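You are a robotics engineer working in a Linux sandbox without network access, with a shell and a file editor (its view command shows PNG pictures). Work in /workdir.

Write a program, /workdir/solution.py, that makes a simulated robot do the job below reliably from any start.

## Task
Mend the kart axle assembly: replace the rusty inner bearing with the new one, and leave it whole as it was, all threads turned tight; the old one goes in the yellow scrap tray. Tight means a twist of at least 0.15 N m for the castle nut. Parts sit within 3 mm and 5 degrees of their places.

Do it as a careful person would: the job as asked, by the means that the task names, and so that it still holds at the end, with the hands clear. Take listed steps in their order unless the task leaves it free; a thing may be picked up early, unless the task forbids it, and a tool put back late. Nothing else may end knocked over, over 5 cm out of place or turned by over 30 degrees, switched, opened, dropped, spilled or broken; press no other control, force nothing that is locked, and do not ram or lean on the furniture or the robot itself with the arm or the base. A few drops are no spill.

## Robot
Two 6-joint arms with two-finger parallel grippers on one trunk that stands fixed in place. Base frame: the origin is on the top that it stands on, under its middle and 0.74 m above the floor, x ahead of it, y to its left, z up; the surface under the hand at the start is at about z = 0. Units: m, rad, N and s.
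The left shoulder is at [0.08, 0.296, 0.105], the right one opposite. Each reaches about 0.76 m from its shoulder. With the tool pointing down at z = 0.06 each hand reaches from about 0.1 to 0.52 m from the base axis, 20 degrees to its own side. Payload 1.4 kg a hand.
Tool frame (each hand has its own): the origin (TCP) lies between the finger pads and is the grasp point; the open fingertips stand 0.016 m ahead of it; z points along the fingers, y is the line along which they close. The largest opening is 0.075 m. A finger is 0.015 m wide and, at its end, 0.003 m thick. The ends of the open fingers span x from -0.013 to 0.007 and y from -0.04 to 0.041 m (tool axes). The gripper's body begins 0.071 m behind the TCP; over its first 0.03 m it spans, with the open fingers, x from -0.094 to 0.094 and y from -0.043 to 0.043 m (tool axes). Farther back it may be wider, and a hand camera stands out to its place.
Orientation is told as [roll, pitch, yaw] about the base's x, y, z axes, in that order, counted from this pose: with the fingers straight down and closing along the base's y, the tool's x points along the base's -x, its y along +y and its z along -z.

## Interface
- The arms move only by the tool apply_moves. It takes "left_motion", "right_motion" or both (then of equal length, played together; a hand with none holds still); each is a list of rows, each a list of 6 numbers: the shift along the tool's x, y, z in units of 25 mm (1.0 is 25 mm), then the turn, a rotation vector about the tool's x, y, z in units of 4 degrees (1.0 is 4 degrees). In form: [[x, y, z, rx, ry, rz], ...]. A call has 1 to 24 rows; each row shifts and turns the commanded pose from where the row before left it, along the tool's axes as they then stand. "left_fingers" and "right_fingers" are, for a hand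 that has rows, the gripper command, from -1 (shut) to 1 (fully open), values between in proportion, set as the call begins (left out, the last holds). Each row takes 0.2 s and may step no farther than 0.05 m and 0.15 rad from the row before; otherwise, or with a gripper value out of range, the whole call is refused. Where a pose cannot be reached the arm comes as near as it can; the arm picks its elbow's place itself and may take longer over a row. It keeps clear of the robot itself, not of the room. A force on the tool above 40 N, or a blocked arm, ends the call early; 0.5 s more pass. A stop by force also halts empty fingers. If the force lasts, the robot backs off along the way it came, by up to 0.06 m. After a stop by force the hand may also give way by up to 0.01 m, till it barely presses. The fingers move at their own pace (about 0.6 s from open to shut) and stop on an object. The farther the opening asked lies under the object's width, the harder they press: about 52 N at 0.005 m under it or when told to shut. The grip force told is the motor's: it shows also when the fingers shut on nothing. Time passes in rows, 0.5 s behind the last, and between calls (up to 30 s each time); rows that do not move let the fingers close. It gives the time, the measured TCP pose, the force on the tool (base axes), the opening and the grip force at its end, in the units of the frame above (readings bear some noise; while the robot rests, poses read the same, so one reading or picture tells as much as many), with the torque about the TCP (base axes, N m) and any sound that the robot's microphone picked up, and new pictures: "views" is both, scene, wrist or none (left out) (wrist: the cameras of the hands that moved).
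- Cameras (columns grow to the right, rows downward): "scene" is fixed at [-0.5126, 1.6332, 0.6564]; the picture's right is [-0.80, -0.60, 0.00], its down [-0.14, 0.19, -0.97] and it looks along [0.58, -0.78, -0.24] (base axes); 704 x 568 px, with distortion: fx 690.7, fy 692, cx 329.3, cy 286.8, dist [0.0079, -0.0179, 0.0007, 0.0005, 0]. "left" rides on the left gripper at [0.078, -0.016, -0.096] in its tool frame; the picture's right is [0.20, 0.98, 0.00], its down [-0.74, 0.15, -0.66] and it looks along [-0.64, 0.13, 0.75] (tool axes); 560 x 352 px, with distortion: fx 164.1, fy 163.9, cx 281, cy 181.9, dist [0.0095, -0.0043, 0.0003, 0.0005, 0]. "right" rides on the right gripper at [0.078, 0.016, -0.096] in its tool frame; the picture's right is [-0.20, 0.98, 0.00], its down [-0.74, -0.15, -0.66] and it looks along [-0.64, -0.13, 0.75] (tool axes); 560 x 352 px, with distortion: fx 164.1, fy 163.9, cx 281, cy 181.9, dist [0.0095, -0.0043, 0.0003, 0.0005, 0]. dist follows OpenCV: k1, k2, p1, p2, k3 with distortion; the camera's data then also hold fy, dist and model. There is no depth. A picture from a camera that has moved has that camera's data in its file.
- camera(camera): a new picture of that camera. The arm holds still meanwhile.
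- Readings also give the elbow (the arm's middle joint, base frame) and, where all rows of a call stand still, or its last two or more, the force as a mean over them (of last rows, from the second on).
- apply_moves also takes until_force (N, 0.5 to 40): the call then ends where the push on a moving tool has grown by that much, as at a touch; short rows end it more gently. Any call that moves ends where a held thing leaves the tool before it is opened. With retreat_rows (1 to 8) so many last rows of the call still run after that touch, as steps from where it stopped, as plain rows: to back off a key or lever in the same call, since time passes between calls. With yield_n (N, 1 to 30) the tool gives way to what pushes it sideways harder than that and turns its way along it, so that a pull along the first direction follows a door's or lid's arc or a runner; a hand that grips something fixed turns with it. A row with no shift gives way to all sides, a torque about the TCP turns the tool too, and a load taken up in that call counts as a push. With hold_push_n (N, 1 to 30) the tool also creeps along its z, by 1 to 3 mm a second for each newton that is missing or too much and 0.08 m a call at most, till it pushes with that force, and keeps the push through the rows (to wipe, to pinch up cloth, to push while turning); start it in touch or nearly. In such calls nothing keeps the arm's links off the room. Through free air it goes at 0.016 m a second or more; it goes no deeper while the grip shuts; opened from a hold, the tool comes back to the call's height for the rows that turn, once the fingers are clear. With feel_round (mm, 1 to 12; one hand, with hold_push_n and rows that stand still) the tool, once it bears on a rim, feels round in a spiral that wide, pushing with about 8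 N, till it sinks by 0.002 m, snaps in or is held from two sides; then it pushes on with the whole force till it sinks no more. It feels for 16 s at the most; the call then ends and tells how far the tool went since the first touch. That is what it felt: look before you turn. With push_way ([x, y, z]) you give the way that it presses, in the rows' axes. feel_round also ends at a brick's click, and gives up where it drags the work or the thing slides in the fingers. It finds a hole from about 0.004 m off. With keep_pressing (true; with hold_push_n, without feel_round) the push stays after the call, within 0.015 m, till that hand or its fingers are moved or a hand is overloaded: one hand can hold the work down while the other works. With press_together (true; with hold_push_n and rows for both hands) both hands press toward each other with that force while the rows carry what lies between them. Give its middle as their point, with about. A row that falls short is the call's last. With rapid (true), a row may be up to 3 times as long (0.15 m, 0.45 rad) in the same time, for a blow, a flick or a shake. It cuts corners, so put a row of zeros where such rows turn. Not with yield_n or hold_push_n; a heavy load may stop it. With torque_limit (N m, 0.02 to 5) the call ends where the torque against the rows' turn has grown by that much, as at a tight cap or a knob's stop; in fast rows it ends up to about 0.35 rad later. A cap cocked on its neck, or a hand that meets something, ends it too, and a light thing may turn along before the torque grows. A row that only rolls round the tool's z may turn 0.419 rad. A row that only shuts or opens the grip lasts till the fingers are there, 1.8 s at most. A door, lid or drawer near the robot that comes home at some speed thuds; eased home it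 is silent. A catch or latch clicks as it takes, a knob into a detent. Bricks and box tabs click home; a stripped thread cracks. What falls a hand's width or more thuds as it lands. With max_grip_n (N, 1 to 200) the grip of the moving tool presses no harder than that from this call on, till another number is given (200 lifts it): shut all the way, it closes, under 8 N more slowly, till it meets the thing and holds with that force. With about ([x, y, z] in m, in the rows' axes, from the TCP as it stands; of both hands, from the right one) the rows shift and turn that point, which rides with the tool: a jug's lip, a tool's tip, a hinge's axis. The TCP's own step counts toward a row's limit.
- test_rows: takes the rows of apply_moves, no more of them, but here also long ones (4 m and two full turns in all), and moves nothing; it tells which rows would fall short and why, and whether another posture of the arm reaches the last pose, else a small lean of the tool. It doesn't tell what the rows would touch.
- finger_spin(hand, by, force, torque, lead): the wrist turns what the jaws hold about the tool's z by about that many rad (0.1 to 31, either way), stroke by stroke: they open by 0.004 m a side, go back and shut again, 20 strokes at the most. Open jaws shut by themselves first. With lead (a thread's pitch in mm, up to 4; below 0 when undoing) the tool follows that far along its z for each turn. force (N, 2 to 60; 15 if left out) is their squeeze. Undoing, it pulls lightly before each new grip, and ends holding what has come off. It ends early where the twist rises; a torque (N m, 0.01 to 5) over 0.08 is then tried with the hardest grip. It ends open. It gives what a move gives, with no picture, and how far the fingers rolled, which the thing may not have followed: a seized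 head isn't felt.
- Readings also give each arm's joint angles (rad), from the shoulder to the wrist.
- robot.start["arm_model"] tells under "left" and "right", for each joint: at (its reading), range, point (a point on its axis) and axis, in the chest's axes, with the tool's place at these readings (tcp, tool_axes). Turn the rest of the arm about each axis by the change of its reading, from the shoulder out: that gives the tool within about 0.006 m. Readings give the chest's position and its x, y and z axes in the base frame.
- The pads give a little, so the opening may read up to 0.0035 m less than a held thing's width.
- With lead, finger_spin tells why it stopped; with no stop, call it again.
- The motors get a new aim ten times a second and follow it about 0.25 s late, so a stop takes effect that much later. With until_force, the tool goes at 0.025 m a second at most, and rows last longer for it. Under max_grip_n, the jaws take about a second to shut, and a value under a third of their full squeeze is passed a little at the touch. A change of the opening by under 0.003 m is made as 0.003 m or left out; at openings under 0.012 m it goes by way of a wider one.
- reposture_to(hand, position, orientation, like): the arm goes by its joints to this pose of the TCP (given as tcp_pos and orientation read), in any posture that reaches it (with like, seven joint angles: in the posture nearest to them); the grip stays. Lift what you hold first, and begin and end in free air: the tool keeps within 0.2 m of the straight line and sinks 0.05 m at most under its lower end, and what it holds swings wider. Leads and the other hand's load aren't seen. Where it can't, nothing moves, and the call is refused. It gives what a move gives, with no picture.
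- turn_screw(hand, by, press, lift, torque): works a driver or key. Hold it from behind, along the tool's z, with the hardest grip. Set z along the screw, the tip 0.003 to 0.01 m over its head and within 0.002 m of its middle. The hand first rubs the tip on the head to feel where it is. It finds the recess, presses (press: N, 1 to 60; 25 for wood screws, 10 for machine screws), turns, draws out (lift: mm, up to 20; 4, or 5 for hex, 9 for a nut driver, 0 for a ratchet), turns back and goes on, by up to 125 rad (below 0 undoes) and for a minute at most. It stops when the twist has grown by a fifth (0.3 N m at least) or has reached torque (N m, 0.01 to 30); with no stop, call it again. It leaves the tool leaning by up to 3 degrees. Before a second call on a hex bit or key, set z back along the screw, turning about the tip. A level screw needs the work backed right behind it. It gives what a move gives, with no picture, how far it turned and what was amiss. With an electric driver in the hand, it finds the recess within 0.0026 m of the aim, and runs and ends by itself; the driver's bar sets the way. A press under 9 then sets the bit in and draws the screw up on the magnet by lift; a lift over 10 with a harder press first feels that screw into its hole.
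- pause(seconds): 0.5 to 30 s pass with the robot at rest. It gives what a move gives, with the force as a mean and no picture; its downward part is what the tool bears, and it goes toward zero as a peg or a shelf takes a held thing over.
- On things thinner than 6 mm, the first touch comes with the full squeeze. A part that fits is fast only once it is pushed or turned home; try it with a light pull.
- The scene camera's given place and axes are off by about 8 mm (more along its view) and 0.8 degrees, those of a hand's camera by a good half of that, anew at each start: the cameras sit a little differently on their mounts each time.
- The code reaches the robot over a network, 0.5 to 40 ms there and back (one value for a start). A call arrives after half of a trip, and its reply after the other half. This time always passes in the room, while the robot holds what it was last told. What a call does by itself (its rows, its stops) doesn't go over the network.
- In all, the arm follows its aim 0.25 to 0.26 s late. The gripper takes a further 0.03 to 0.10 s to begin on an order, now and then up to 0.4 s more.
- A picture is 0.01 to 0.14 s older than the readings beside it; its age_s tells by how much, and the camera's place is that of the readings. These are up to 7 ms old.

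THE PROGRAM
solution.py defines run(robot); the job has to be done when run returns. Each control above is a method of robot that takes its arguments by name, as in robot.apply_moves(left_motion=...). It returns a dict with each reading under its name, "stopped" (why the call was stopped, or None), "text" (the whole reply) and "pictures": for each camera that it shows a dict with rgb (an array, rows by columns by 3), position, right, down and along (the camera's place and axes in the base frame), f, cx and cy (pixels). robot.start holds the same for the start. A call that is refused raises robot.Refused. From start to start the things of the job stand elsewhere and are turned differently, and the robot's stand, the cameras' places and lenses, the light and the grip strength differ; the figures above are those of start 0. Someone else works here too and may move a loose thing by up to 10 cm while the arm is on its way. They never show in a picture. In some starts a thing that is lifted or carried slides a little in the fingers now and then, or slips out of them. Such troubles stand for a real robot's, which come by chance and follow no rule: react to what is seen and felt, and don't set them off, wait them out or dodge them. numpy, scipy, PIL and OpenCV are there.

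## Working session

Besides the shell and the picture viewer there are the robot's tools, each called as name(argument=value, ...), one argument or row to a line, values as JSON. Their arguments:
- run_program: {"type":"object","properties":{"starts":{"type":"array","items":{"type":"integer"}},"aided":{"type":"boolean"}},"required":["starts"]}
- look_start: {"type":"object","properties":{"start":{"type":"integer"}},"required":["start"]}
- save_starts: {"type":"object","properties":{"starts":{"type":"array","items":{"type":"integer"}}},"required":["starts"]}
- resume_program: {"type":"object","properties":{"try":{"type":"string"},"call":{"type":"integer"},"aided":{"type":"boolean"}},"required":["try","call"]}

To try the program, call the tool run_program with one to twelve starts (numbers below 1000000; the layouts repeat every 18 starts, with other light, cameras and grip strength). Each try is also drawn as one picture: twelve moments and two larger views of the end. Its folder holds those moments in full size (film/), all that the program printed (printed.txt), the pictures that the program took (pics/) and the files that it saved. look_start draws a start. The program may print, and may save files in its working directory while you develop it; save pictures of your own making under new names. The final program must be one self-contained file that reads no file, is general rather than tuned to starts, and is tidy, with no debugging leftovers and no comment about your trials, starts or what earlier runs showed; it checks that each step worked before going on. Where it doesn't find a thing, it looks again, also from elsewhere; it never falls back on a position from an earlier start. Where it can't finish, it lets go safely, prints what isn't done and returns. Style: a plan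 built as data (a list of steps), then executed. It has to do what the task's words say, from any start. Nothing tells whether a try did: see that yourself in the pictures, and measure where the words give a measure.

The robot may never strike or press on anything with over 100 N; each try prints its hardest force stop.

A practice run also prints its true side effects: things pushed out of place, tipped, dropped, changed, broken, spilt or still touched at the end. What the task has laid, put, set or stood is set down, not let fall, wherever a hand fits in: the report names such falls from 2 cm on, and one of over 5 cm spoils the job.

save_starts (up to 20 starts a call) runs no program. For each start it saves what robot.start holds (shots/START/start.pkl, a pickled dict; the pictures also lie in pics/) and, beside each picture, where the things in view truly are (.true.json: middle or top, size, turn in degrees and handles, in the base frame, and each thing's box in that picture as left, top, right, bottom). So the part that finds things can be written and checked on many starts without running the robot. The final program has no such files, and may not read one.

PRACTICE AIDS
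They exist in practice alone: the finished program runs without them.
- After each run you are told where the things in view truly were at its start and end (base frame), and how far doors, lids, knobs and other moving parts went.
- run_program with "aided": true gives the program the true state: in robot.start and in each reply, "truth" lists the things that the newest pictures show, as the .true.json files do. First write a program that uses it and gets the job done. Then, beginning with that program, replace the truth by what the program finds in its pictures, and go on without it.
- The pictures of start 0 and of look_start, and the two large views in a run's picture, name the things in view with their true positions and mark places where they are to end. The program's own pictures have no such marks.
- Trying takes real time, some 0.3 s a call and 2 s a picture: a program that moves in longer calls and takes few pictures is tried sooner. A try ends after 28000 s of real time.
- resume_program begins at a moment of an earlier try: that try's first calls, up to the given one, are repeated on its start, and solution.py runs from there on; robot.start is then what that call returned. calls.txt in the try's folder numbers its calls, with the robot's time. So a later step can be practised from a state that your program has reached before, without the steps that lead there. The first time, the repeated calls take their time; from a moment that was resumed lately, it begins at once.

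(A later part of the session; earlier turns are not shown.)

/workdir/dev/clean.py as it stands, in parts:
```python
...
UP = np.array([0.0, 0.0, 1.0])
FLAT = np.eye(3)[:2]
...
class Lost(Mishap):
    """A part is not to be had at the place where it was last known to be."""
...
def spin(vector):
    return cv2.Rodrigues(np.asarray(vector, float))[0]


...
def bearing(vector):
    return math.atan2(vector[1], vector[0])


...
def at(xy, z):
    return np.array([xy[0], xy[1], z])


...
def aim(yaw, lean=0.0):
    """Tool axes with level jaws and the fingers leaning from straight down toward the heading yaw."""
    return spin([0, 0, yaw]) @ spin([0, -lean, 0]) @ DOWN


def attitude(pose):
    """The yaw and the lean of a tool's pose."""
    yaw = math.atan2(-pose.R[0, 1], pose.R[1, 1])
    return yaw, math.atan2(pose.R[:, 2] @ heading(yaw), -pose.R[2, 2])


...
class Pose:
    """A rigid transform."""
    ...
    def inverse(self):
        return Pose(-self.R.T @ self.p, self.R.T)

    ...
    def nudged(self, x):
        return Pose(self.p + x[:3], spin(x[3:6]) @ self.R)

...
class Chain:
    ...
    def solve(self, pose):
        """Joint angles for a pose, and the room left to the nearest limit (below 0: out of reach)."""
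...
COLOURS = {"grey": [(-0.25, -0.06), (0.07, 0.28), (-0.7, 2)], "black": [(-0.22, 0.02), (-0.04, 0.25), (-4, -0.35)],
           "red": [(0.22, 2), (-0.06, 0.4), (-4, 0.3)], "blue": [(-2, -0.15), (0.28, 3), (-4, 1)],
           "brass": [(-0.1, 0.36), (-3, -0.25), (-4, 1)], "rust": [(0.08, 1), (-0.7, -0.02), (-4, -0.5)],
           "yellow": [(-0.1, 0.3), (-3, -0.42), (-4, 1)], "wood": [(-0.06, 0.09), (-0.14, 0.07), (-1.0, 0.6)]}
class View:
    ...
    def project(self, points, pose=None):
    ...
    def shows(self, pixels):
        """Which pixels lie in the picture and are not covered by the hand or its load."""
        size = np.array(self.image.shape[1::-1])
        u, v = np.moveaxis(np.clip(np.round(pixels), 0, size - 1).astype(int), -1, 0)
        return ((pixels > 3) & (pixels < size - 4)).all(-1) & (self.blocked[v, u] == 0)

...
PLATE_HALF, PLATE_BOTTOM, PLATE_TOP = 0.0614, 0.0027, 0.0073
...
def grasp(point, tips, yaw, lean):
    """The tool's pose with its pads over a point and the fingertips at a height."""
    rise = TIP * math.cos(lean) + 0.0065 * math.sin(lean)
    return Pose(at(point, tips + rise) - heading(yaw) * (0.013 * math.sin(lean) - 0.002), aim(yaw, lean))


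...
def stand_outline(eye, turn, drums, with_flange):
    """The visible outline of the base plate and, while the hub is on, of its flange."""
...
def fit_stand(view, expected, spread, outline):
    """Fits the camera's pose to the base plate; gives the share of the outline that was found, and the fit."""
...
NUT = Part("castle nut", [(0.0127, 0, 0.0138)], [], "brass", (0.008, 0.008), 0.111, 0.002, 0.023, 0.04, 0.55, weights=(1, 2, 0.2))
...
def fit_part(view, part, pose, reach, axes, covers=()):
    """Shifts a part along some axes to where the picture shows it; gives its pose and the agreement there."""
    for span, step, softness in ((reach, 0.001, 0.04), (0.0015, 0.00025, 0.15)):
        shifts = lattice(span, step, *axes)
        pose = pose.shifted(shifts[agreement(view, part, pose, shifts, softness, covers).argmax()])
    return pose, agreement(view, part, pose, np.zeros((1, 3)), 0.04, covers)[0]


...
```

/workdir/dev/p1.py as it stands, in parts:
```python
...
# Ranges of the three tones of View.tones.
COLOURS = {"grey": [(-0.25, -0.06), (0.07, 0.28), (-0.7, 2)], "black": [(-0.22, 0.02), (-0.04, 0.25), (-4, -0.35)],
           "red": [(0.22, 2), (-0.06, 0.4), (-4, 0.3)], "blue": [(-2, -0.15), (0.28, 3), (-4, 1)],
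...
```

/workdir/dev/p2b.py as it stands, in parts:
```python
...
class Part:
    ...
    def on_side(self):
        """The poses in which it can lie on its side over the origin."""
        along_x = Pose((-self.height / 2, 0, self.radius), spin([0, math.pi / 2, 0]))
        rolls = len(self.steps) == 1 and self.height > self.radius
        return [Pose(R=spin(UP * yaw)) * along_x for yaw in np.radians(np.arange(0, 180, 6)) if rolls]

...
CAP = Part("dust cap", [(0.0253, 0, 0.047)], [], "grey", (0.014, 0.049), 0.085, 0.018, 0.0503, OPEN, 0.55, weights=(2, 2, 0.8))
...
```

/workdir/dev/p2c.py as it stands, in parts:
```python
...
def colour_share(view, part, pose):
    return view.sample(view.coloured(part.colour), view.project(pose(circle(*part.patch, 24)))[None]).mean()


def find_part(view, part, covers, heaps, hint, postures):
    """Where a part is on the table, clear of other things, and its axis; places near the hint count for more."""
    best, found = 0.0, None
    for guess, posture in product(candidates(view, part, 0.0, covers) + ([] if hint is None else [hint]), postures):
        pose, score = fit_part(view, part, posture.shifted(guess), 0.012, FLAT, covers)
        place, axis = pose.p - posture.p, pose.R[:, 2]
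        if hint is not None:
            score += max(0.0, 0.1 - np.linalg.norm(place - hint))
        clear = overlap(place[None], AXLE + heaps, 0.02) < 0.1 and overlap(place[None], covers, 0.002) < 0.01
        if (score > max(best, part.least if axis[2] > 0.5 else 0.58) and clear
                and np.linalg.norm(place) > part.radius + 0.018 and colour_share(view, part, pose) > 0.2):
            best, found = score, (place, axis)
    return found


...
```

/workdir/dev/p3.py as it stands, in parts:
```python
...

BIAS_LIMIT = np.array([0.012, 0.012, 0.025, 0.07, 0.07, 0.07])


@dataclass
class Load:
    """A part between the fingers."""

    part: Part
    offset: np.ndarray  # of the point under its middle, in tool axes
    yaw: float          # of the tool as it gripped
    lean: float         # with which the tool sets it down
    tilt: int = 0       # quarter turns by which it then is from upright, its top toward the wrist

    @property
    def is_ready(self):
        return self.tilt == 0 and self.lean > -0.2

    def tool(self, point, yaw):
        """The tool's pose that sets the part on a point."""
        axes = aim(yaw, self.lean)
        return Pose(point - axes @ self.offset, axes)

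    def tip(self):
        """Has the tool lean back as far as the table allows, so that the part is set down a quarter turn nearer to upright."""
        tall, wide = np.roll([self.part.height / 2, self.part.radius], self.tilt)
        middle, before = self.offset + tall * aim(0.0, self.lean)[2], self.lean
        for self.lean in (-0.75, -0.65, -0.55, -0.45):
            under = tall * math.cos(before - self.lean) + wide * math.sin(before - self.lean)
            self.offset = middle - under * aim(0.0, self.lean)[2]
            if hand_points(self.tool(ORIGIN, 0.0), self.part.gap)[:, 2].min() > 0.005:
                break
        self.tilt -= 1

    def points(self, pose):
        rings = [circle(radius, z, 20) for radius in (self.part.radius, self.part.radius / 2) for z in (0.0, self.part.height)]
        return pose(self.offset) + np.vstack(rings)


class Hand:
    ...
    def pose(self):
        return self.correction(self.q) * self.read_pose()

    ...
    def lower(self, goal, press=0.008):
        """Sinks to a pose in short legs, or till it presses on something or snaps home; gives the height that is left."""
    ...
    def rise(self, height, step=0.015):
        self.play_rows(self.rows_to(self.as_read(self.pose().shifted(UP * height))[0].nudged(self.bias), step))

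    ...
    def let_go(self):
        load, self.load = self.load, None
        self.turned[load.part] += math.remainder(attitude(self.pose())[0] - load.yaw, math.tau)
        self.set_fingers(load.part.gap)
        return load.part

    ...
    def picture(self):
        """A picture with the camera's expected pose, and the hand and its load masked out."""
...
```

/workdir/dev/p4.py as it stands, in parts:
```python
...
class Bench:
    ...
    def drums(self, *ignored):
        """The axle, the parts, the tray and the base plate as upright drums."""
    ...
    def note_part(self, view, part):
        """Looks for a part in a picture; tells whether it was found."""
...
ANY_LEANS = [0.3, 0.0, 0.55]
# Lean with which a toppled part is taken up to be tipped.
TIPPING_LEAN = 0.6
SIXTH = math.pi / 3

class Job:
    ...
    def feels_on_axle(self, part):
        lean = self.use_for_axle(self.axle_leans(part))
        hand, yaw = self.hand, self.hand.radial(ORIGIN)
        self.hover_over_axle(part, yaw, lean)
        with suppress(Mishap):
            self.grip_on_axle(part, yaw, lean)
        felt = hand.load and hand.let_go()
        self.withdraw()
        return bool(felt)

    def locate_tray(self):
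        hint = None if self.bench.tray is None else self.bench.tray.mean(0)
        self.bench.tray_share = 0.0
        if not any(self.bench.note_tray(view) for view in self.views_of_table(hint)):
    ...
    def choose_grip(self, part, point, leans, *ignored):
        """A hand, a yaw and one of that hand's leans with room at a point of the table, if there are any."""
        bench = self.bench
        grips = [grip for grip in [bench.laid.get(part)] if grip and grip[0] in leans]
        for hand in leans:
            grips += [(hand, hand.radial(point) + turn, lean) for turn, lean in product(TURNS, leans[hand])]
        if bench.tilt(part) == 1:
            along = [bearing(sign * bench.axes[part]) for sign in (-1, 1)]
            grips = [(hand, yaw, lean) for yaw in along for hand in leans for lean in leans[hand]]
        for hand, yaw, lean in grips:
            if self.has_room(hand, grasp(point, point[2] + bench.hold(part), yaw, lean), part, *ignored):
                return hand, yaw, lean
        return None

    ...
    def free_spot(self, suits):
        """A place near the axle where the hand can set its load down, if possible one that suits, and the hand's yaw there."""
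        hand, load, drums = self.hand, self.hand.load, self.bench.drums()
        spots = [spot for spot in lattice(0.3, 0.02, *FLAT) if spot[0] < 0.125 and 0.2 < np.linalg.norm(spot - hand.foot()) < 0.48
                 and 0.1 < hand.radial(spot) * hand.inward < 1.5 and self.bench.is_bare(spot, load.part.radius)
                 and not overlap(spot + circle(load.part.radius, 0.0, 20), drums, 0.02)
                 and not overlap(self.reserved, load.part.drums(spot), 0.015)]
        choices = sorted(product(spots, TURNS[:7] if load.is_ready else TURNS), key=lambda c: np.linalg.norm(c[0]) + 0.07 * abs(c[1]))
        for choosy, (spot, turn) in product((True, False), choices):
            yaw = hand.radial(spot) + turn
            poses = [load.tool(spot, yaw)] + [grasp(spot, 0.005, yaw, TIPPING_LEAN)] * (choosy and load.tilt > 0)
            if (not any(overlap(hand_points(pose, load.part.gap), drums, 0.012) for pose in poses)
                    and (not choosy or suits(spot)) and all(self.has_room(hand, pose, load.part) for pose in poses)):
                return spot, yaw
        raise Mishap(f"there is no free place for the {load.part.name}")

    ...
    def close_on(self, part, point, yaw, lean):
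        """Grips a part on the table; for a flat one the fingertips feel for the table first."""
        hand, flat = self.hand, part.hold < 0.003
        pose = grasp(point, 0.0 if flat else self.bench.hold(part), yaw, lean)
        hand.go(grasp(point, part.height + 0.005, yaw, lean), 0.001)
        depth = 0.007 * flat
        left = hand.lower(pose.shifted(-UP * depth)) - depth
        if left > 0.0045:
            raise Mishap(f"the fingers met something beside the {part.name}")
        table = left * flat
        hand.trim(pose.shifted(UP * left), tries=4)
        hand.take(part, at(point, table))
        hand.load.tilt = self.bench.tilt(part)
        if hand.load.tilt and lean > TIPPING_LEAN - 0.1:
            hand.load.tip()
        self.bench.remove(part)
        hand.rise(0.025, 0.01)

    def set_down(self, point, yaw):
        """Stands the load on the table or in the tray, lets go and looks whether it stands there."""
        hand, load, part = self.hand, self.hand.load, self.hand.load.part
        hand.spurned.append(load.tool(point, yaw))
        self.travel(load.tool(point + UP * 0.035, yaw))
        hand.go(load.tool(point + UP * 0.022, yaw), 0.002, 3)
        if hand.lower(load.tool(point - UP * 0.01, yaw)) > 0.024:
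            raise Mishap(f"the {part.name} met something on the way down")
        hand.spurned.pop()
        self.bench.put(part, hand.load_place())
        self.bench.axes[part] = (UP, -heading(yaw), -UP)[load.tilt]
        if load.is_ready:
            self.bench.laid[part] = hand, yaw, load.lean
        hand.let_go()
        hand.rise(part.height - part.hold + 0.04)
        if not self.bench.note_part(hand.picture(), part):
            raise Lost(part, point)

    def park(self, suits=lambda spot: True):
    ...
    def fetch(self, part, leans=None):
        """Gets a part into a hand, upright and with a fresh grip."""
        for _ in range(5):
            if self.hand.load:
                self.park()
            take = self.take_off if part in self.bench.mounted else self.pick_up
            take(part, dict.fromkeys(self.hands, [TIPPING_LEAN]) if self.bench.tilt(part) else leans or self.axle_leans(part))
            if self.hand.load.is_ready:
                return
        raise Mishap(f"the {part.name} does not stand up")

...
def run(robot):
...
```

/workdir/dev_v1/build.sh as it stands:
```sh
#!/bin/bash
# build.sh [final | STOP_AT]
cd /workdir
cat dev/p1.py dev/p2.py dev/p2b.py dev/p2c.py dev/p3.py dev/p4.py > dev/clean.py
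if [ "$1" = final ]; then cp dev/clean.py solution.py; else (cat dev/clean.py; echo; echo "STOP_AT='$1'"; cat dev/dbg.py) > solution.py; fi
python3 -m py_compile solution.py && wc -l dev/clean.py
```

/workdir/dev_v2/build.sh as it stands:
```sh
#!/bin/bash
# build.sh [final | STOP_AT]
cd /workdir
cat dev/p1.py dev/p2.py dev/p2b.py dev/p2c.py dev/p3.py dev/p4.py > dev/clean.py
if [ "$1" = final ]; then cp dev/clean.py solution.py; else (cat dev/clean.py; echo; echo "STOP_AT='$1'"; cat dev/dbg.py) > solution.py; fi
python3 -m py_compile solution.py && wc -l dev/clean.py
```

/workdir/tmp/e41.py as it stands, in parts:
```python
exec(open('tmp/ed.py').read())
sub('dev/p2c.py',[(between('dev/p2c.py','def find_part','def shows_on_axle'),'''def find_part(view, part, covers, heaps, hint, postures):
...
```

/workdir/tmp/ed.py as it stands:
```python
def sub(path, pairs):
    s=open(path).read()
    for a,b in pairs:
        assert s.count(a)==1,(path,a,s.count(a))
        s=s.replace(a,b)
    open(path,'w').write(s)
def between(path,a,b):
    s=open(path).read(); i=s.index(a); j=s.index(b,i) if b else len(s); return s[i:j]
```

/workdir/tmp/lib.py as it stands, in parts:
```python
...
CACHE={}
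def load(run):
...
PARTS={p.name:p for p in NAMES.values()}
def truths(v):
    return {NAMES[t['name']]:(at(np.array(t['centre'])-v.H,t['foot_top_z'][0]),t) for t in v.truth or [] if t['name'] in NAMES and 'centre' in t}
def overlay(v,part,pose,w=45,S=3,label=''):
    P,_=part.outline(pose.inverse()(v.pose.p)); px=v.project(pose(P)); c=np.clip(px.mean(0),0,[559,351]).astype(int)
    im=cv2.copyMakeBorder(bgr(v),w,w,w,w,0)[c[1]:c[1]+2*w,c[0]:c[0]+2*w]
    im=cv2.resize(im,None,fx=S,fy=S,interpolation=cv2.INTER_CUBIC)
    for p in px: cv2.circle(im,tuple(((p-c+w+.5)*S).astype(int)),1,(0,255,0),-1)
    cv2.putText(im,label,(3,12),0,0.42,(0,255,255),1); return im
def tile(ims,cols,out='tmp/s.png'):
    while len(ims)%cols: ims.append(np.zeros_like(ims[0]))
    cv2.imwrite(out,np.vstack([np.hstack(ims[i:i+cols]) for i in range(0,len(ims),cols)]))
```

View /workdir/runs/027_start2/film.png

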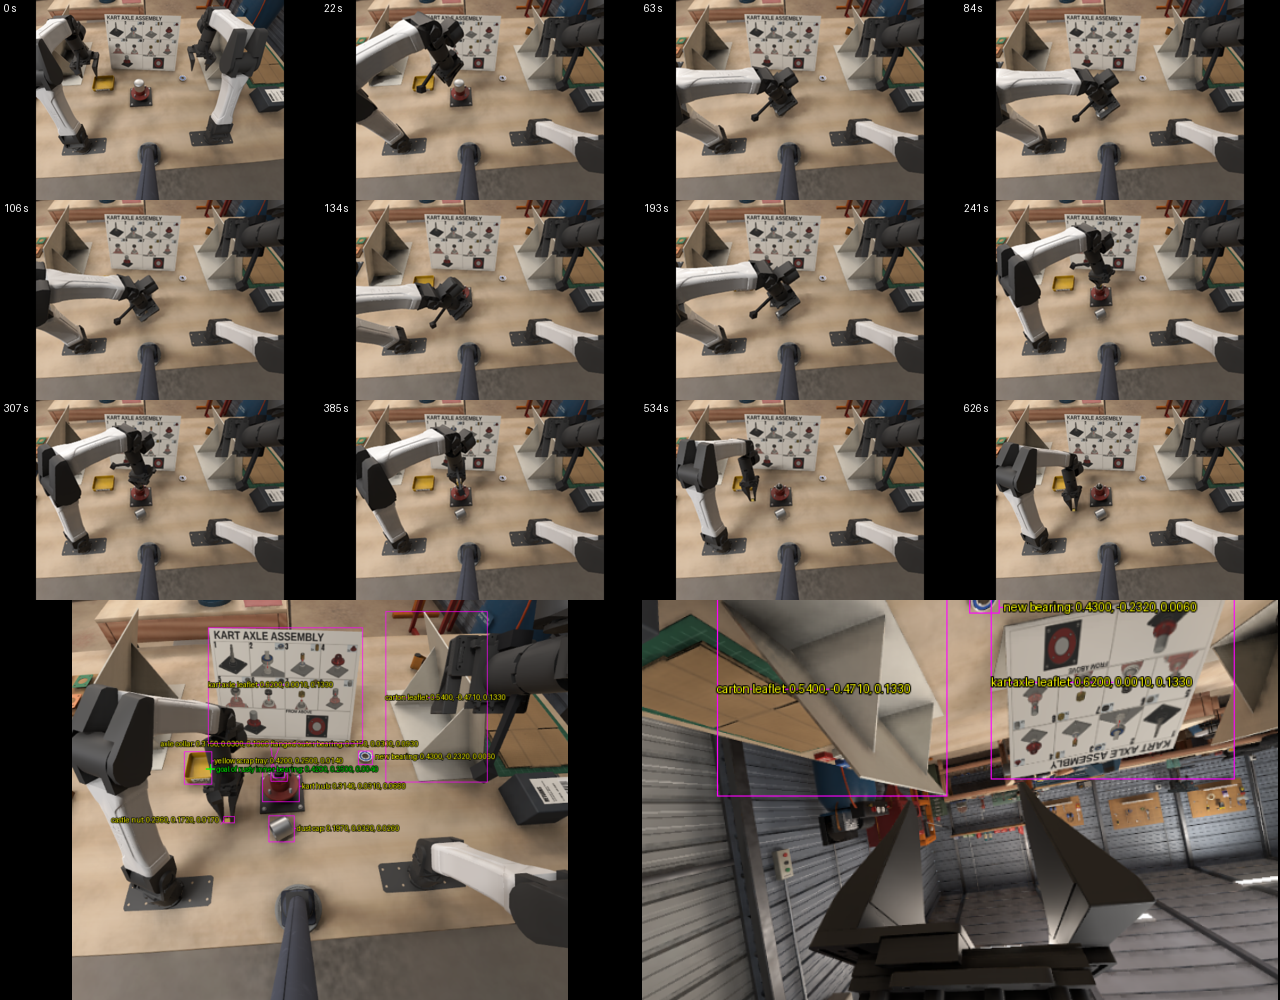

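```bash
cd /workdir && cat > tmp/e42.py <<'E'
exec(open('tmp/ed.py').read())
sub('dev/p2b.py',[('self.height > self.radius','self.height > 1.5 * self.radius')])
sub('dev/p2c.py',[('''        if (score > max(best, part.least if axis[2] > 0.5 else 0.58) and clear
                and np.linalg.norm(place) > part.radius + 0.018 and colour_share(view, part, pose) > 0.2):''','''        if (score > max(best, part.least if axis[2] > 0.5 else 0.64) and clear
                and np.linalg.norm(place) > part.radius + 0.018 and colour_share(view, part, Pose(place)) > 0.2):''')])
sub('dev/p3.py',[('''    tilt: int = 0       # quarter turns by which it then is from upright, its top toward the wrist
''','''    tilt: int = 0       # quarter turns by which it then is from upright, its top toward the wrist
    balked: bool = False    # whether it was stopped on the way down to the table
'''),
(between('dev/p3.py','    def tip(self)','    def points(self, pose)'),'''    def tip(self):
        """Has the tool lean far back, so that the part is set down a quarter turn nearer to upright."""
        tall, wide = np.roll([self.part.height / 2, self.part.radius], self.tilt)
        middle, angle = self.offset + tall * aim(0.0, self.lean)[2], self.lean - TIPPING_LEANS[1]
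        self.lean, self.tilt = TIPPING_LEANS[1], self.tilt - 1
        self.offset = middle - (tall * math.cos(angle) + wide * math.sin(angle)) * aim(0.0, self.lean)[2]

'''),
('''0.07, 0.07, 0.07])
''','''0.07, 0.07, 0.07])
# Leans with which a toppled part is taken up and set down again.
TIPPING_LEANS = (0.6, -0.75)
''')])
sub('dev/p4.py',[('''# Lean with which a toppled part is taken up to be tipped.
TIPPING_LEAN = 0.6
''',''),
('grasp(spot, 0.005, yaw, TIPPING_LEAN)','grasp(spot, 0.005, yaw, TIPPING_LEANS[0])'),
('lean > TIPPING_LEAN - 0.1','lean >= ANY_LEANS[-1]'),
('dict.fromkeys(self.hands, [TIPPING_LEAN])','dict.fromkeys(self.hands, TIPPING_LEANS[:1])'),
('if grip and grip[0] in leans]','if grip and grip[0] in leans]'),
('''        if hand.lower(load.tool(point - UP * 0.01, yaw)) > 0.024:
''','''        if hand.lower(load.tool(point - UP * 0.01, yaw)) > 0.024 and not load.balked:
            load.balked = True
'''),
('''        if load.is_ready:
            self.bench.laid[part] = hand, yaw, load.lean
        hand.let_go()
        hand.rise(part.height - part.hold + 0.04)
        if not self.bench.note_part(hand.picture(), part):
            raise Lost(part, point)
''','''        hand.let_go()
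        hand.rise(part.height - part.hold + 0.04)
        if load.is_ready:
            self.bench.laid[part] = hand, yaw, load.lean
            if not self.bench.note_part(hand.picture(), part):
                raise Lost(part, point)
'''),
])
E
python3 tmp/e42.py && dev/build.sh "" && cat > tmp/t12.py <<'E'
import os; os.environ['OMP_NUM_THREADS']='1'; os.environ['OPENBLAS_NUM_THREADS']='1'
import sys,glob
exec(open('tmp/lib.py').read()); cv2.setNumThreads(1)
from multiprocessing import Pool
def work(run):
    out=[]; last=None
    for v in load(run):
        t=truths(v).get(CAP); last=t or last
        if not last or last[0][2]>0.002 or v.n<60 or 'held' in v.tag or 'calibrate' in v.tag or not ('dust cap' in v.tag or v.n%9==0): continue
        mine=CAP.drums(v.lying[CAP.name]) if CAP.name in v.lying else []
        covers=[d for d in v.drums if d not in mine]; r=[]
        vis=t is not None and v.shows(v.project(t[0]+UP*0.03)) and np.linalg.norm(t[0]-v.pose.p)<0.33
        for low in (-0.7,-1.0):
            COLOURS['grey'][2]=(low,2)
            f=find_part(v,CAP,covers,[],None,[Pose()]+CAP.on_side()*run.startswith('027'))
            r.append('none' if f is None else 'far' if np.linalg.norm(f[0]-at(last[0],0))>0.012 else 'ok' if (f[1][2]<0.5)==(45<last[1]['tilt']<135) else 'posture')
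            if r[-1]=='far': print(run,v.n,low,np.round(f[0]*1000),f[1][2]>0.5,flush=True)
        out.append((round(last[1]['tilt']/90),bool(vis),*r))
    CACHE.clear(); return out
if __name__=='__main__':
    runs=[os.path.basename(p) for p in sorted(glob.glob('runs/02[457]_*'))[::-1] if os.path.exists(p+'/shots.pkl')]
    with Pool(2) as P: R=sum(P.map(work,runs,1),[])
    from collections import Counter
    for k,n in sorted(Counter(R).items()): print(k,n)
E
time python3 tmp/t12.py
```

```text
1728 dev/clean.py
027_start6 612 -0.7 [ 240. -170.    0.] False
027_start6 612 -1.0 [ 238. -170.    0.] False
027_start0 181 -0.7 [237.  82.   0.] False
027_start0 181 -1.0 [237.  82.   0.] False
024_start1 360 -0.7 [ 31. 232.   0.] True
024_start1 360 -1.0 [ 31. 232.   0.] True
027_start0 405 -0.7 [-381.  183.    0.] False
(0, False, 'far', 'far') 1
(0, False, 'none', 'none') 36
(0, False, 'ok', 'ok') 8
(0, True, 'none', 'none') 3
(0, True, 'ok', 'none') 1
(0, True, 'ok', 'ok') 44
(1, False, 'none', 'none') 6
(1, False, 'ok', 'ok') 1
(1, True, 'none', 'none') 11
(1, True, 'ok', 'ok') 7
(2, False, 'far', 'far') 1
(2, False, 'far', 'none') 1
(2, False, 'none', 'none') 23
(2, False, 'none', 'ok') 1
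(2, True, 'far', 'far') 1
(2, True, 'none', 'none') 3
(2, True, 'none', 'ok') 21
(2, True, 'ok', 'ok') 9
real	3m50.847s
user	5m33.785s
sys	0m3.460s
```

```bash
cd /workdir && cat > tmp/t13.py <<'E'
import glob,os
exec(open('tmp/lib.py').read())
A=[]
for p in sorted(glob.glob('runs/02[45]_*')):
    run=os.path.basename(p)
    if not os.path.exists(p+'/shots.pkl'): continue
    for v in load(run):
        if v.tag.startswith(('take_off castle','leave_on_axle castle','leave_on_axle dust','take_off dust')):
            r=[]
            for low in (-0.7,-1.0):
                COLOURS['grey'][2]=(low,2)
                pose,s=fit_part(v,CAP,Pose(UP*CAP.seat),0.002,FLAT,[]); r.append(s+colour_share(v,CAP,pose))
            A.append(('dust' in v.tag,*r))
    CACHE.clear()
A=np.array(A)
for k in (0,1): print(k,np.round(np.percentile(A[A[:,0]==k,1:],[0,10,50,90,100],axis=0).T,2))
E
python3 tmp/t13.py
```

```text
0 [[0.14 0.18 0.26 0.54 0.64]
 [0.14 0.18 0.26 0.54 0.64]]
1 [[1.82 1.84 1.88 1.9  1.9 ]
 [1.82 1.84 1.88 1.9  1.9 ]]
```

```bash
cd /workdir && sed -i 's/(0.07, 0.28), (-0.7, 2)\]/(0.07, 0.28), (-1.0, 2)]/' dev/p1.py && dev/build.sh "" && python3 tmp/summ.py 027_start6 | cut -c1-260 | tail -14; awk '/===== mount collar/,/===== screw/' runs/027_start6/trace.txt | grep -v is_allowed | cut -c1-150 | head -64 | tail -44
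```

```text
1728 dev/clean.py
set_aside castle nut   #186  291s s0.73 NF NF NT spot([ -60. -100. 0.],1.0745) L10.4 f(-2.5,-2.9)0.7 f(+0.5,-8.2)0.68side90 f(-0.1,+1.3)0.94 L6.8 spot([120. 0. 0.],0.7877) L13.3 f(+0.1,+2.5)0.9 f- f(-2.0,-0.5)0.66 f- L-0.4 spot([-60. 120. 0.],1.3337) L11.9 f- 
set_aside collar       #363   29s s0.86 L6.6 spot([ 60. -100. 0.],0.6879) L9.5 f(-2.0,-1.0)0.82
set_aside outer bearin #390   28s s0.88 L-0.9 spot([-120. -20. 0.],1.4316) L8.9 f(-1.7,-0.5)0.74
set_aside hub          #415   33s s0.95 L-0.5 spot([ 120. -160. 0.],0.4021) L12.0 f(-1.7,+0.5)0.83
set_aside spacer       #442  192s s1.0 L0.0 spot([ 0. -100. 0.],0.8497) L8.5 f(-2.0,+0.3)0.92 f(-1.1,-0.8)0.92 L-0.4 spot([ 0. -100. 0.],0.8497) L9.6 f(-1.0,-0.8)0.92 f(-1.3,-0.6)0.91 L-0.8 spot([ 40. -220. 0.],-1.2146) L14.4 f(+0.7,+4.0)0.64side114 f(-2.2,-3.
scrap rusty bearing    #610   32s s1.0 L-0.4 tray0.91 arr[106.7 223.2 L12.5 f(+3.5,+8.0)0.88
mount new bearing      #634   71s f(+1.6,+1.6)0.82 L6.7 !!#651'the new bearing is lost or out of reach') f(+19.1,+77.8)0.94 f(+1.8,+0.0)0.9 L7.6 L5.3 s1.0 on1.46
mount spacer           #704   41s f(+0.0,-0.5)0.92 L-1.2 L6.8 s1.0 on1.84
mount hub              #745   47s f(-2.0,-1.0)0.81 L-0.5 L6.4 s0.96 on1.64
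align hub              #792   19s s0.96 studs39.0 L-2.2 s0.88 studs44.0
mount outer bearing    #813   29s f(-0.7,-1.2)0.75 L-1.0 L7.1 s0.89 on1.76
mount collar           #840   91s f(-2.0,-1.9)0.83 L6.2 L11.1 RF !!#872'the collar does not go on') spot([ 20. -120. 0.],0.7277) L13.0 f(-2.8,-1.3)0.82 f(-2.7,-1.6)0.85 L5.7 L6.2 s0.91 on1.51
screw castle nut       #919  224s f(+0.3,+0.2)0.8 L5.7 L11.5 RF !!#951'the castle nut does not go on') spot([ -60. -100. 0.],1.073) L8.8 f(-1.0,-0.5)0.76 f(-0.1,-1.6)0.74 L5.6 L11.0 RF !!#995'the castle nut does not go on') spot([ -60. -100. 0.],1.073) L8.2 f(
stand_down             #1083  79s spot([ 40. -120. 0.],-0.5253) L27.5 !!#1090'the castle nut met something on the way down REACH#1092 spot([ 60. -140. 0.],-0.3353) L27.8 !!#1098'the castle nut met something on the way down REACH#1100 spot([ 60. -120. 0.],-0.57
854 r 1081.8 at [  58.3 -102.7   17. ] [39.1 17.8] lag [4.  1.7 8.9] [ 0.6 -1.2  0.2] F [-1.4, -2.7, 0.4] Tz 0.05 w 34.0 rows 1 
855 r 1082.7 at [  57.6 -102.4   16.8] [39.3 17.8] lag [3.2 2.1 8.7] [ 0.6 -1.1  0.4] F [-0.6, -1.0, 0.1] Tz -0.02 w 24.1 rows 1 
856 r 1083.8 at [  55.  -104.2   35.3] [39.2 16.8] lag [-0.2 -1.   1.9] [-0.2 -0.2  0.4] F [-0.4, -0.5, -2.7] Tz 0.01 w 24.1 rows 3 
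#   = lift collar rl -> True
857 r 1087.5 at [ -2.2  -2.6 165.9] [60.6 18.1] lag [-1.7 -2.   5.3] [ 0.1 -0.5  0.1] F [-0.9, -2.9, -2.6] Tz 0.07 w 23.8 rows 14 
858 r picture
859 r 1088.7 at [ -2.   -2.  168.4] [60.7 18.2] lag [-1.4 -1.2  7.8] [ 0.2 -0.5  0.1] F [-0.8, -1.3, -0.5] Tz 0.0 w 23.8 rows 3 
860 r 1089.6 at [ -1.   -0.4 156.3] [60.7 18.1] lag [-0.5  0.3  7.7] [ 0.1 -0.5  0.1] F [1.2, 2.2, 2.3] Tz -0.01 w 23.8 rows 2 
861 r 1090.4 at [ -1.   -0.6 148.8] [60.7 17.9] lag [-1.2  0.2  6.4] [ 0.  -0.8  0.3] F [0.7, 2.0, 2.0] Tz -0.03 w 23.8 rows 1 
862 r 1091.3 at [ -0.5  -0.  142.5] [60.7 17.9] lag [-0.7  0.7  5.9] [ 0.  -0.9  0.2] F [1.3, 2.7, 2.1] Tz 0.04 w 23.8 rows 2 
863 r 1092.2 at [ -0.4   0.4 136.7] [60.7 17.9] lag [-0.2  1.2  6.1] [-0.1 -0.9  0.1] F [1.4, 2.4, 1.3] Tz -0.03 w 23.8 rows 2 
864 r 1093.2 at [  0.    0.2 132.1] [60.7 18. ] lag [0.2 1.5 7.5] [ 0.1 -1.   0.1] F [1.1, 1.2, 2.2] Tz -0.01 w 23.8 rows 2 
865 r 1094.1 at [  1.1  -0.1 124.2] [60.6 18.2] lag [1.  1.9 5.6] [ 0.1 -1.3  0.1] F [1.6, 3.4, 1.4] Tz -0.02 w 23.8 rows 2 
866 r 1095.1 at [  0.9  -0.1 123.8] [60.7 18.6] lag [ 1.6  2.1 11.1] [ 0.5 -1.5  0.3] F [2.4, 4.0, 6.8] Tz -0.04 w 23.8 rows 2 
867 r 1095.9 at [  0.7  -0.1 127.2] [60.7 18.6] lag [2.  2.3 3.4] [ 0.5 -1.5  0.3] F [-1.1, -1.9, -2.7] Tz -0.01 w 23.8 rows 1 
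#   = lower P[ -0.3  -0.6 112.6][60.6 17.8] -> 0.0111
868 r 1101.3 at [  2.1  -0.3 124.3] [60.8 18.5] lag [-2.9  2.2  5.6] [ 0.9 -0.6  0.3] F [-3.1, -1.8, -2.9] Tz -0.01 w 23.8 rows 24 
869 r 1106.7 at [  2.9  -0.4 125.1] [60.9 18.4] lag [-5.4  2.2  6.4] [ 1.  -0.1  0.4] F [-3.1, -2.3, -2.3] Tz -0.03 w 23.8 rows 24 
870 r 1112.2 at [  3.4  -0.4 124.8] [61.2 17.9] lag [-8.3  2.1  6.1] [0.9 0.7 0.6] F [-5.1, -4.2, -3.3] Tz -0.02 w 23.8 rows 24 
871 r 1112.9 at [  2.   -0.2 126.2] [60.9 17.9] lag [-1.2  2.3  1.4] [0.5 0.2 0.6] F [-0.2, -1.8, -3.1] Tz 0.01 w 23.8 rows 1 
#   = feel_round [  0.    0.  106.1] 1.0571 -> False
872 r 1114.6 at [ -2.6  -3.4 168.2] [60.8 17.8] lag [-1.4 -1.   3.6] [ 0.2 -0.3  0.3] F [-1.5, -3.8, -3.8] Tz 0.12 w 23.8 rows 6 
# !!!! mount collar Mishap('the collar does not go on')
# > recover the collar does not go on
873 r 1115.4 at [ -3.5  -3.5 168.5] [60.9 17.8] lag [0.1 1.8 3.5] [ 0.1 -0.4  0.1] F [2.0, 1.5, 0.8] Tz 0.05 w 23.8 rows 1 
# > park 
#   = free_spot  -> ([  20. -120.    0.],0.7277)
# >> set_down [  20. -120.    0.] 0.7277
874 r 1119.1 at [  19.1 -118.2   60.1] [42.4 18.6] lag [0.4 1.8 7.4] [ 0.3 -0.8  0.5] F [-0.9, 0.8, 1.2] Tz -0.08 w 23.8 rows 11 
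875 r 1120.1 at [  20.1 -118.5   48.2] [42.  18.7] lag [0.9 2.  8.5] [ 0.4 -1.   0.3] F [-0.8, 1.6, 1.5] Tz 0.02 w 23.8 rows 2 
876 r 1120.8 at [  20.2 -120.8   41. ] [41.6 17.7] lag [1.3 1.3 8.2] [ 0.2 -0.8  0.2] F [-0.3, 1.0, 2.2] Tz -0.07 w 23.8 rows 1 
877 r 1121.7 at [  21.2 -120.3   37.3] [41.4 17.9] lag [2.3 1.7 9.2] [ 0.3 -1.   0. ] F [-0.1, 0.1, 1.1] Tz -0.04 w 23.8 rows 2 
878 r 1122.7 at [  20.1 -121.5   30.2] [41.3 17.9] lag [1.7 0.9 8.1] [ 0.3 -1.   0. ] F [-0.6, -0.2, 1.8] Tz -0.01 w 23.8 rows 2 
879 r 1123.6 at [  21.  -120.3   24.8] [41.5 17.9] lag [2.9 1.5 8.7] [ 0.3 -1.   0.1] F [0.9, -0.2, 2.7] Tz 0.04 w 23.8 rows 2 
880 r 1124.6 at [  20.6 -120.4   20.8] [41.5 17.9] lag [ 3.6  1.2 10.7] [ 0.3 -1.   0.1] F [3.0, 1.1, 5.9] Tz -0.07 w 23.8 rows 2 
881 r 1125.6 at [  20.6 -120.3   20.6] [41.5 18. ] lag [ 4.3  1.2 16.4] [ 0.4 -1.2 -0. ] F [2.0, 0.7, 10.5] Tz 0.0 w 23.8 rows 2 
882 r 1126.3 at [  14.3 -124.4   22. ] [41.8 16.7] lag [-1.6 -2.8  1.5] [-0.5 -0.1  0.4] F [0.9, -0.5, -2.4] Tz 0.04 w 23.8 rows 1 
#   = lower P[  19.5 -120.4    7.6][41.7 17.8] -> 0.013
883 r 1127.0 at [  14.6 -124.    22.7] [41.8 16.8] lag [-1.2 -2.5  2.2] [-0.4 -0.1  0.4] F [0.1, -0.4, -1.8] Tz -0.03 w 33.7 rows 1 
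884 r 1128.3 at [  11.1 -126.5   72.7] [41.9 16.4] lag [ 0.  -1.3  2.1] [ 0.  -0.5  0.3] F [0.6, -0.9, -3.6] Tz 0.05 w 33.7 rows 4 
885 r picture
#   find collar view 885 hint [  14.6 -124.2    0. ] -> [  11.8 -125.5    0. ] 0.82
# > pick_up collar rl
# >> lift collar rl
```

```bash
cd /workdir && cat > tmp/t14.py <<'E'
import sys
exec(open('tmp/lib.py').read())
part=PARTS[sys.argv[1]]
for run in sys.argv[2:]:
    print(run); last=None
    for v in load(run):
        t=truths(v).get(part)
        if t:
            cur=(tuple(np.round(t[0]*1000)),t[1]['tilt'])
            if cur!=last: print('  ',v.n,*cur,v.tag[-40:])
            last=cur
E
python3 tmp/t14.py 'castle nut' 027_start0 027_start6 | sed 's/np.float64//g'; python3 tmp/summ.py 027_start0 | cut -c1-360 | grep 'mount spacer\|screw'
```

```text
027_start0
   57 ((0.0), (0.0), (111.0)) 0 park/set_down [  20. -120.    0.] 0.2
   356 ((-120.0), (19.0), (0.0)) 0 park/set_down [-120.   20.    0.] 1.2
   388 ((-80.0), (98.0), (0.0)) 0 park/set_down [-80. 100.   0.] 1.1998
   942 ((1.0), (1.0), (146.0)) 0 screw_on/held
   971 ((-60.0), (99.0), (0.0)) 0 park/set_down [-60. 100.   0.] 1.1371
   1006 ((100.0), (-62.0), (0.0)) 0  rl/park/set_down [100. -60.   0.] 0.386
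   1023 ((4.0), (0.0), (146.0)) 1 screw_on/held
   1169 ((0.0), (0.0), (111.0)) 0 leave_on_axle castle nut
027_start6
   56 ((0.0), (0.0), (111.0)) 0 park/set_down [120.   0.   0.] 0.7857
   298 ((-64.0), (-107.0), (0.0)) 0 park/set_down [ -60. -100.    0.] 1.0
   937 ((-6.0), (2.0), (147.0)) 1 screw_on/held
   964 ((-63.0), (-106.0), (0.0)) 0 park/set_down [ -60. -100.    0.] 1.0
   983 ((-5.0), (1.0), (148.0)) 1 screw_on/held
   1008 ((-64.0), (-107.0), (0.0)) 0 park/set_down [ -60. -100.    0.] 1.0
   1038 ((-63.0), (-104.0), (0.0)) 0 rl/park/set_down [ -60. -100.    0.] 1.0
mount spacer           #681  121s f(-1.2,-3.3)0.94 L-1.5 L10.4 RF !!#733'the spacer does not go on') spot([ 0. 100. 0.],0.6738) L8.8 f(-1.1,-3.6)0.92 f(-1.5,-0.5)0.92 L-0.9 L4.9 s0.93 on1.71
screw castle nut       #925  406s f(+2.0,+3.4)0.73 L8.9 L11.7 RF !!#958'the castle nut does not go on') spot([-60. 100. 0.],1.1371) L11.7 f(-2.5,-4.3)0.72side36 f(+3.2,+1.0)0.73 f(+0.6,+3.2)0.76 L9.3 spot([100. -60. 0.],0.386) L11.7 f(+0.4,-0.1)0.71 f(-1.2,+0.5)0.79 L9.2 L11.7 RT L6.1 STOP#1163 TT s0.9 on1.33
```

```bash
cd /workdir && cat > tmp/t15.py <<'E'
import sys,glob,os
exec(open('tmp/lib.py').read())
part=PARTS[sys.argv[1]]
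for p in sorted(sum((glob.glob(f'runs/{a}*') for a in sys.argv[2:]),[])):
    run=os.path.basename(p)
    if not os.path.exists(p+'/shots.pkl'): continue
    prev=None; tr=open(p+'/trace.txt').read().split('\n')
    for v in load(run):
        if v.rec.get('held')==part.name and part in truths(v) and prev is not None:
            tool=Pose(*v.rec['tool']); yaw=attitude(tool)[0]; Rz=spin(UP*-yaw)
            e=Rz@(truths(v)[part][0]-tool(v.rec['offset']))
            i=next(k for k,l in enumerate(tr) if l.startswith(f'{v.n} '))
            ev=[l.split('->')[1].strip()[:6] for l in tr[i:i+40] if '= lower' in l or '= feel' in l][:3]
            j=max(k for k,l in enumerate(tr[:i]) if l.startswith(f'#   find {part.name} view {prev.n} ')) if part in truths(prev) else None
            f=''
            if j:
                s=tr[j].split('->')[1]
                if '[' in s: f=np.round(spin(UP*-bearing(truths(prev)[part][0]-prev.pose.p))@(truths(prev)[part][0]*1000-np.array(s.split('[')[1].split(']')[0].split(),float)),1)
            print(run,v.n,v.side[0],'held err',np.round(e*1000,1),'tilt',truths(v)[part][1]['tilt'],'true-found',f,ev)
        if 'lift '+part.name[:8] in v.tag: prev=v
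    CACHE.clear()
E
python3 tmp/t15.py 'castle nut' 025 026 027
```

```text
025_start36 512 r held err [ 3.7 -1.9 -0.2] tilt 1 true-found [-0.2 -0.6  0. ] ['0.0101', 'True', '0.0042']
025_start37 520 r held err [ 0.9 -3.1 -1.2] tilt 1 true-found [-1.4  1.6  0. ] ['0.0111', 'False', '0.011']
025_start37 569 r held err [ 0.8 -3.5 -1.3] tilt 1 true-found [-2.5  0.7  0. ] ['0.0114', 'True', '0.0057']
025_start38 586 l held err [-0.1  0.8 -0.6] tilt 1 true-found [-0.4  1.1  0. ] ['0.0062']
025_start39 515 r held err [-1.5 -1.4 -1.1] tilt 0 true-found [ 0.7 -2.   0. ] ['0.0108', 'True', '0.0058']
025_start40 611 r held err [-0.1  1.3 -0.2] tilt 1 true-found [ 1.  -0.8  0. ] ['0.0052']
025_start41 571 l held err [ 5.9  1.9 -0.4] tilt 1 true-found [-0.5  1.7  0. ] ['0.011', 'True', '0.0053']
025_start42 532 r held err [ 3.   0.2 -0.6] tilt 0 true-found [0.3 0.5 0. ] ['0.0114', 'True', '0.0063']
025_start43 673 r held err [ 0.6 -1.4 -1.3] tilt 0 true-found [-0.2 -1.4  0. ] ['0.0118', 'True', '0.0064']
025_start44 566 r held err [3.6 2.2 0.1] tilt 0 true-found [ 0.4 -1.   0. ] ['0.0106', 'True', '0.0049']
025_start45 558 l held err [ 0.5  0.4 -1.6] tilt 1 true-found [-0.8  0.2  0. ] ['0.0064']
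025_start47 658 l held err [ 0.3  1.2 -1.2] tilt 1 true-found [-1.6  0.1  0. ] ['0.0065']
026_start48 889 l held err [ 3.3  0.7 -1.1] tilt 1 true-found [0.8 0.4 0. ] ['0.0114', 'True', '0.0056']
026_start49 811 r held err [ 2.6  0.6 -1. ] tilt 1 true-found [-2.1  0.5  0. ] ['0.0108', 'True', '0.0055']
026_start50 806 r held err [ 3.2 -0.3 -1.3] tilt 1 true-found [-0.2 -1.6  0. ] ['0.011', 'True', '0.005']
026_start51 866 l held err [ 1.  -0.5 -2.1] tilt 1 true-found [0.6 0.4 0. ] ['0.0061']
027_start0 942 r held err [ 0.3 -2.8 -1.2] tilt 0 true-found [-1.3  1.1  0. ] ['0.0117', 'False', '0.0117']
027_start0 1023 r held err [-1.2 -3.  -2.1] tilt 1 true-found [-2.4  0.   0. ] ['0.0117', 'True', '0.0061']
027_start6 937 r held err [ 4.5  2.  -1.2] tilt 1 true-found [0.1 0.  0. ] ['0.0115', 'False', '0.0088']
027_start6 983 r held err [ 3.5  1.4 -0.4] tilt 1 true-found [0.5 0.6 0. ] ['0.011', 'False', '0.0082']
```

```bash
cd /workdir && cat > tmp/t16.py <<'E'
import sys,glob,os
exec(open('tmp/lib.py').read())
rows=[]; ims=[]
for p in sorted(sum((glob.glob(f'runs/{a}*') for a in sys.argv[1:]),[])):
    run=os.path.basename(p)
    if not os.path.exists(p+'/shots.pkl'): continue
    for v in load(run):
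        part=PARTS.get(v.rec.get('held'))
        if part and part in truths(v):
            tool=Pose(*v.rec['tool']); yaw=attitude(tool)[0]; Rz=spin(UP*-yaw); est=tool(v.rec['offset']); true=truths(v)[part][0]
            drums=[d for d in v.drums if not (d[2]==0.022 and d[4]==PLATE_TOP)]
            hub=any(abs(d[2]-0.05)<1e-6 and abs(d[0])+abs(d[1])<1e-6 for d in drums)
            sp=np.diag(np.r_[[0.0015]*3,[0.003]*3]**2)
            share,fit=fit_stand(v,v.pose,sp,lambda eye:stand_outline(eye,0.0,drums,hub))
            e2=np.full(3,np.nan); e3=e2; s=0
            if share>0.6:
                x=np.linalg.solve(fit[0]+np.linalg.inv(sp),fit[1]); cam=v.pose.nudged(x)
                e2=Rz@(true-cam(v.pose.inverse()(est)))
            rows.append((part.name,share,Rz@(true-est),e2))
            if part is NUT:
                print(run,v.n,round(share,2),np.round(rows[-1][2]*1000,1),np.round(e2*1000,1))
                if len(ims)<12: ims.append(overlay(v,part,Pose(est),36,4,f'{run[4:]} {np.round(rows[-1][2][:2]*1000,1)}'))
    CACHE.clear()
for name in sorted({r[0] for r in rows}):
    A=[r for r in rows if r[0]==name]; B=[r for r in A if r[1]>0.6]
    print(name,len(A),len(B),'mean',np.round(np.mean([r[2] for r in B],0)*1000,1),'rms',np.round(np.sqrt(np.mean([r[2]**2 for r in B],0))*1000,1),'after',np.round(np.sqrt(np.mean([r[3]**2 for r in B],0))*1000,1))
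tile(ims,4)
E
python3 tmp/t16.py 025 026 027 2>&1 | grep -v Warn
```

```text
025_start36 512 0.95 [ 3.7 -1.9 -0.2] [ 3.1 -2.2 -0.2]
025_start37 520 0.87 [ 0.9 -3.1 -1.2] [ 0.2 -2.7 -1.3]
025_start37 569 0.84 [ 0.8 -3.5 -1.3] [ 0.  -3.2 -1.4]
025_start38 586 0.97 [-0.1  0.8 -0.6] [ 0.   0.9 -0.2]
025_start39 515 0.89 [-1.5 -1.4 -1.1] [-1.7 -1.9 -2. ]
025_start40 611 0.88 [-0.1  1.3 -0.2] [0.6 1.4 0.6]
025_start41 571 0.74 [ 5.9  1.9 -0.4] [ 5.9  1.3 -0. ]
025_start42 532 0.9 [ 3.   0.2 -0.6] [ 2.4  0.2 -1.2]
025_start43 673 0.93 [ 0.6 -1.4 -1.3] [ 1.  -0.9 -1.3]
025_start44 566 0.94 [3.6 2.2 0.1] [3.5 2.7 0.6]
025_start45 558 0.94 [ 0.5  0.4 -1.6] [ 0.6  0.3 -1.4]
025_start47 658 0.94 [ 0.3  1.2 -1.2] [-0.   1.8 -0.9]
026_start48 889 0.9 [ 3.3  0.7 -1.1] [ 3.5  1.2 -0.6]
026_start49 811 0.96 [ 2.6  0.6 -1. ] [ 1.9  0.  -1.3]
026_start50 806 0.96 [ 3.2 -0.3 -1.3] [ 2.5 -0.3 -1.5]
026_start51 866 0.9 [ 1.  -0.5 -2.1] [ 1.2 -0.4 -1.5]
027_start0 942 0.94 [ 0.3 -2.8 -1.2] [ 0.3 -2.6 -1.2]
027_start0 1023 0.81 [-1.2 -3.  -2.1] [ 0.3 -2.6 -1. ]
027_start6 937 0.97 [ 4.5  2.  -1.2] [ 3.9  1.6 -0.8]
027_start6 983 0.96 [ 3.5  1.4 -0.4] [ 3.5  1.  -0.2]
castle nut 20 20 mean [ 1.8 -0.3 -1. ] rms [2.6 1.8 1.2] after [2.4 1.7 1.1]
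collar 18 18 mean [ 0.6  0.2 -1. ] rms [1.2 1.  1.6] after [1.3 1.2 1.4]
dust cap 16 16 mean [ 1.  -0.  -0.5] rms [1.6 1.  1. ] after [1.7 1.2 0.9]
hub 17 17 mean [ 1.7 -0.  -2.6] rms [2.2 0.9 3.3] after [2.1 0.8 3. ]
new bearing 17 17 mean [ 1.2  0.2 -1.2] rms [2.  1.  1.5] after [2.2 0.9 1.6]
outer bearing 17 17 mean [ 1.2  0.4 -1. ] rms [1.5 0.9 1.8] after [1.7 1.2 1.6]
spacer 18 18 mean [ 1.3 -0.1 -0.1] rms [1.9 0.9 0.9] after [1.8 0.8 0.9]
```

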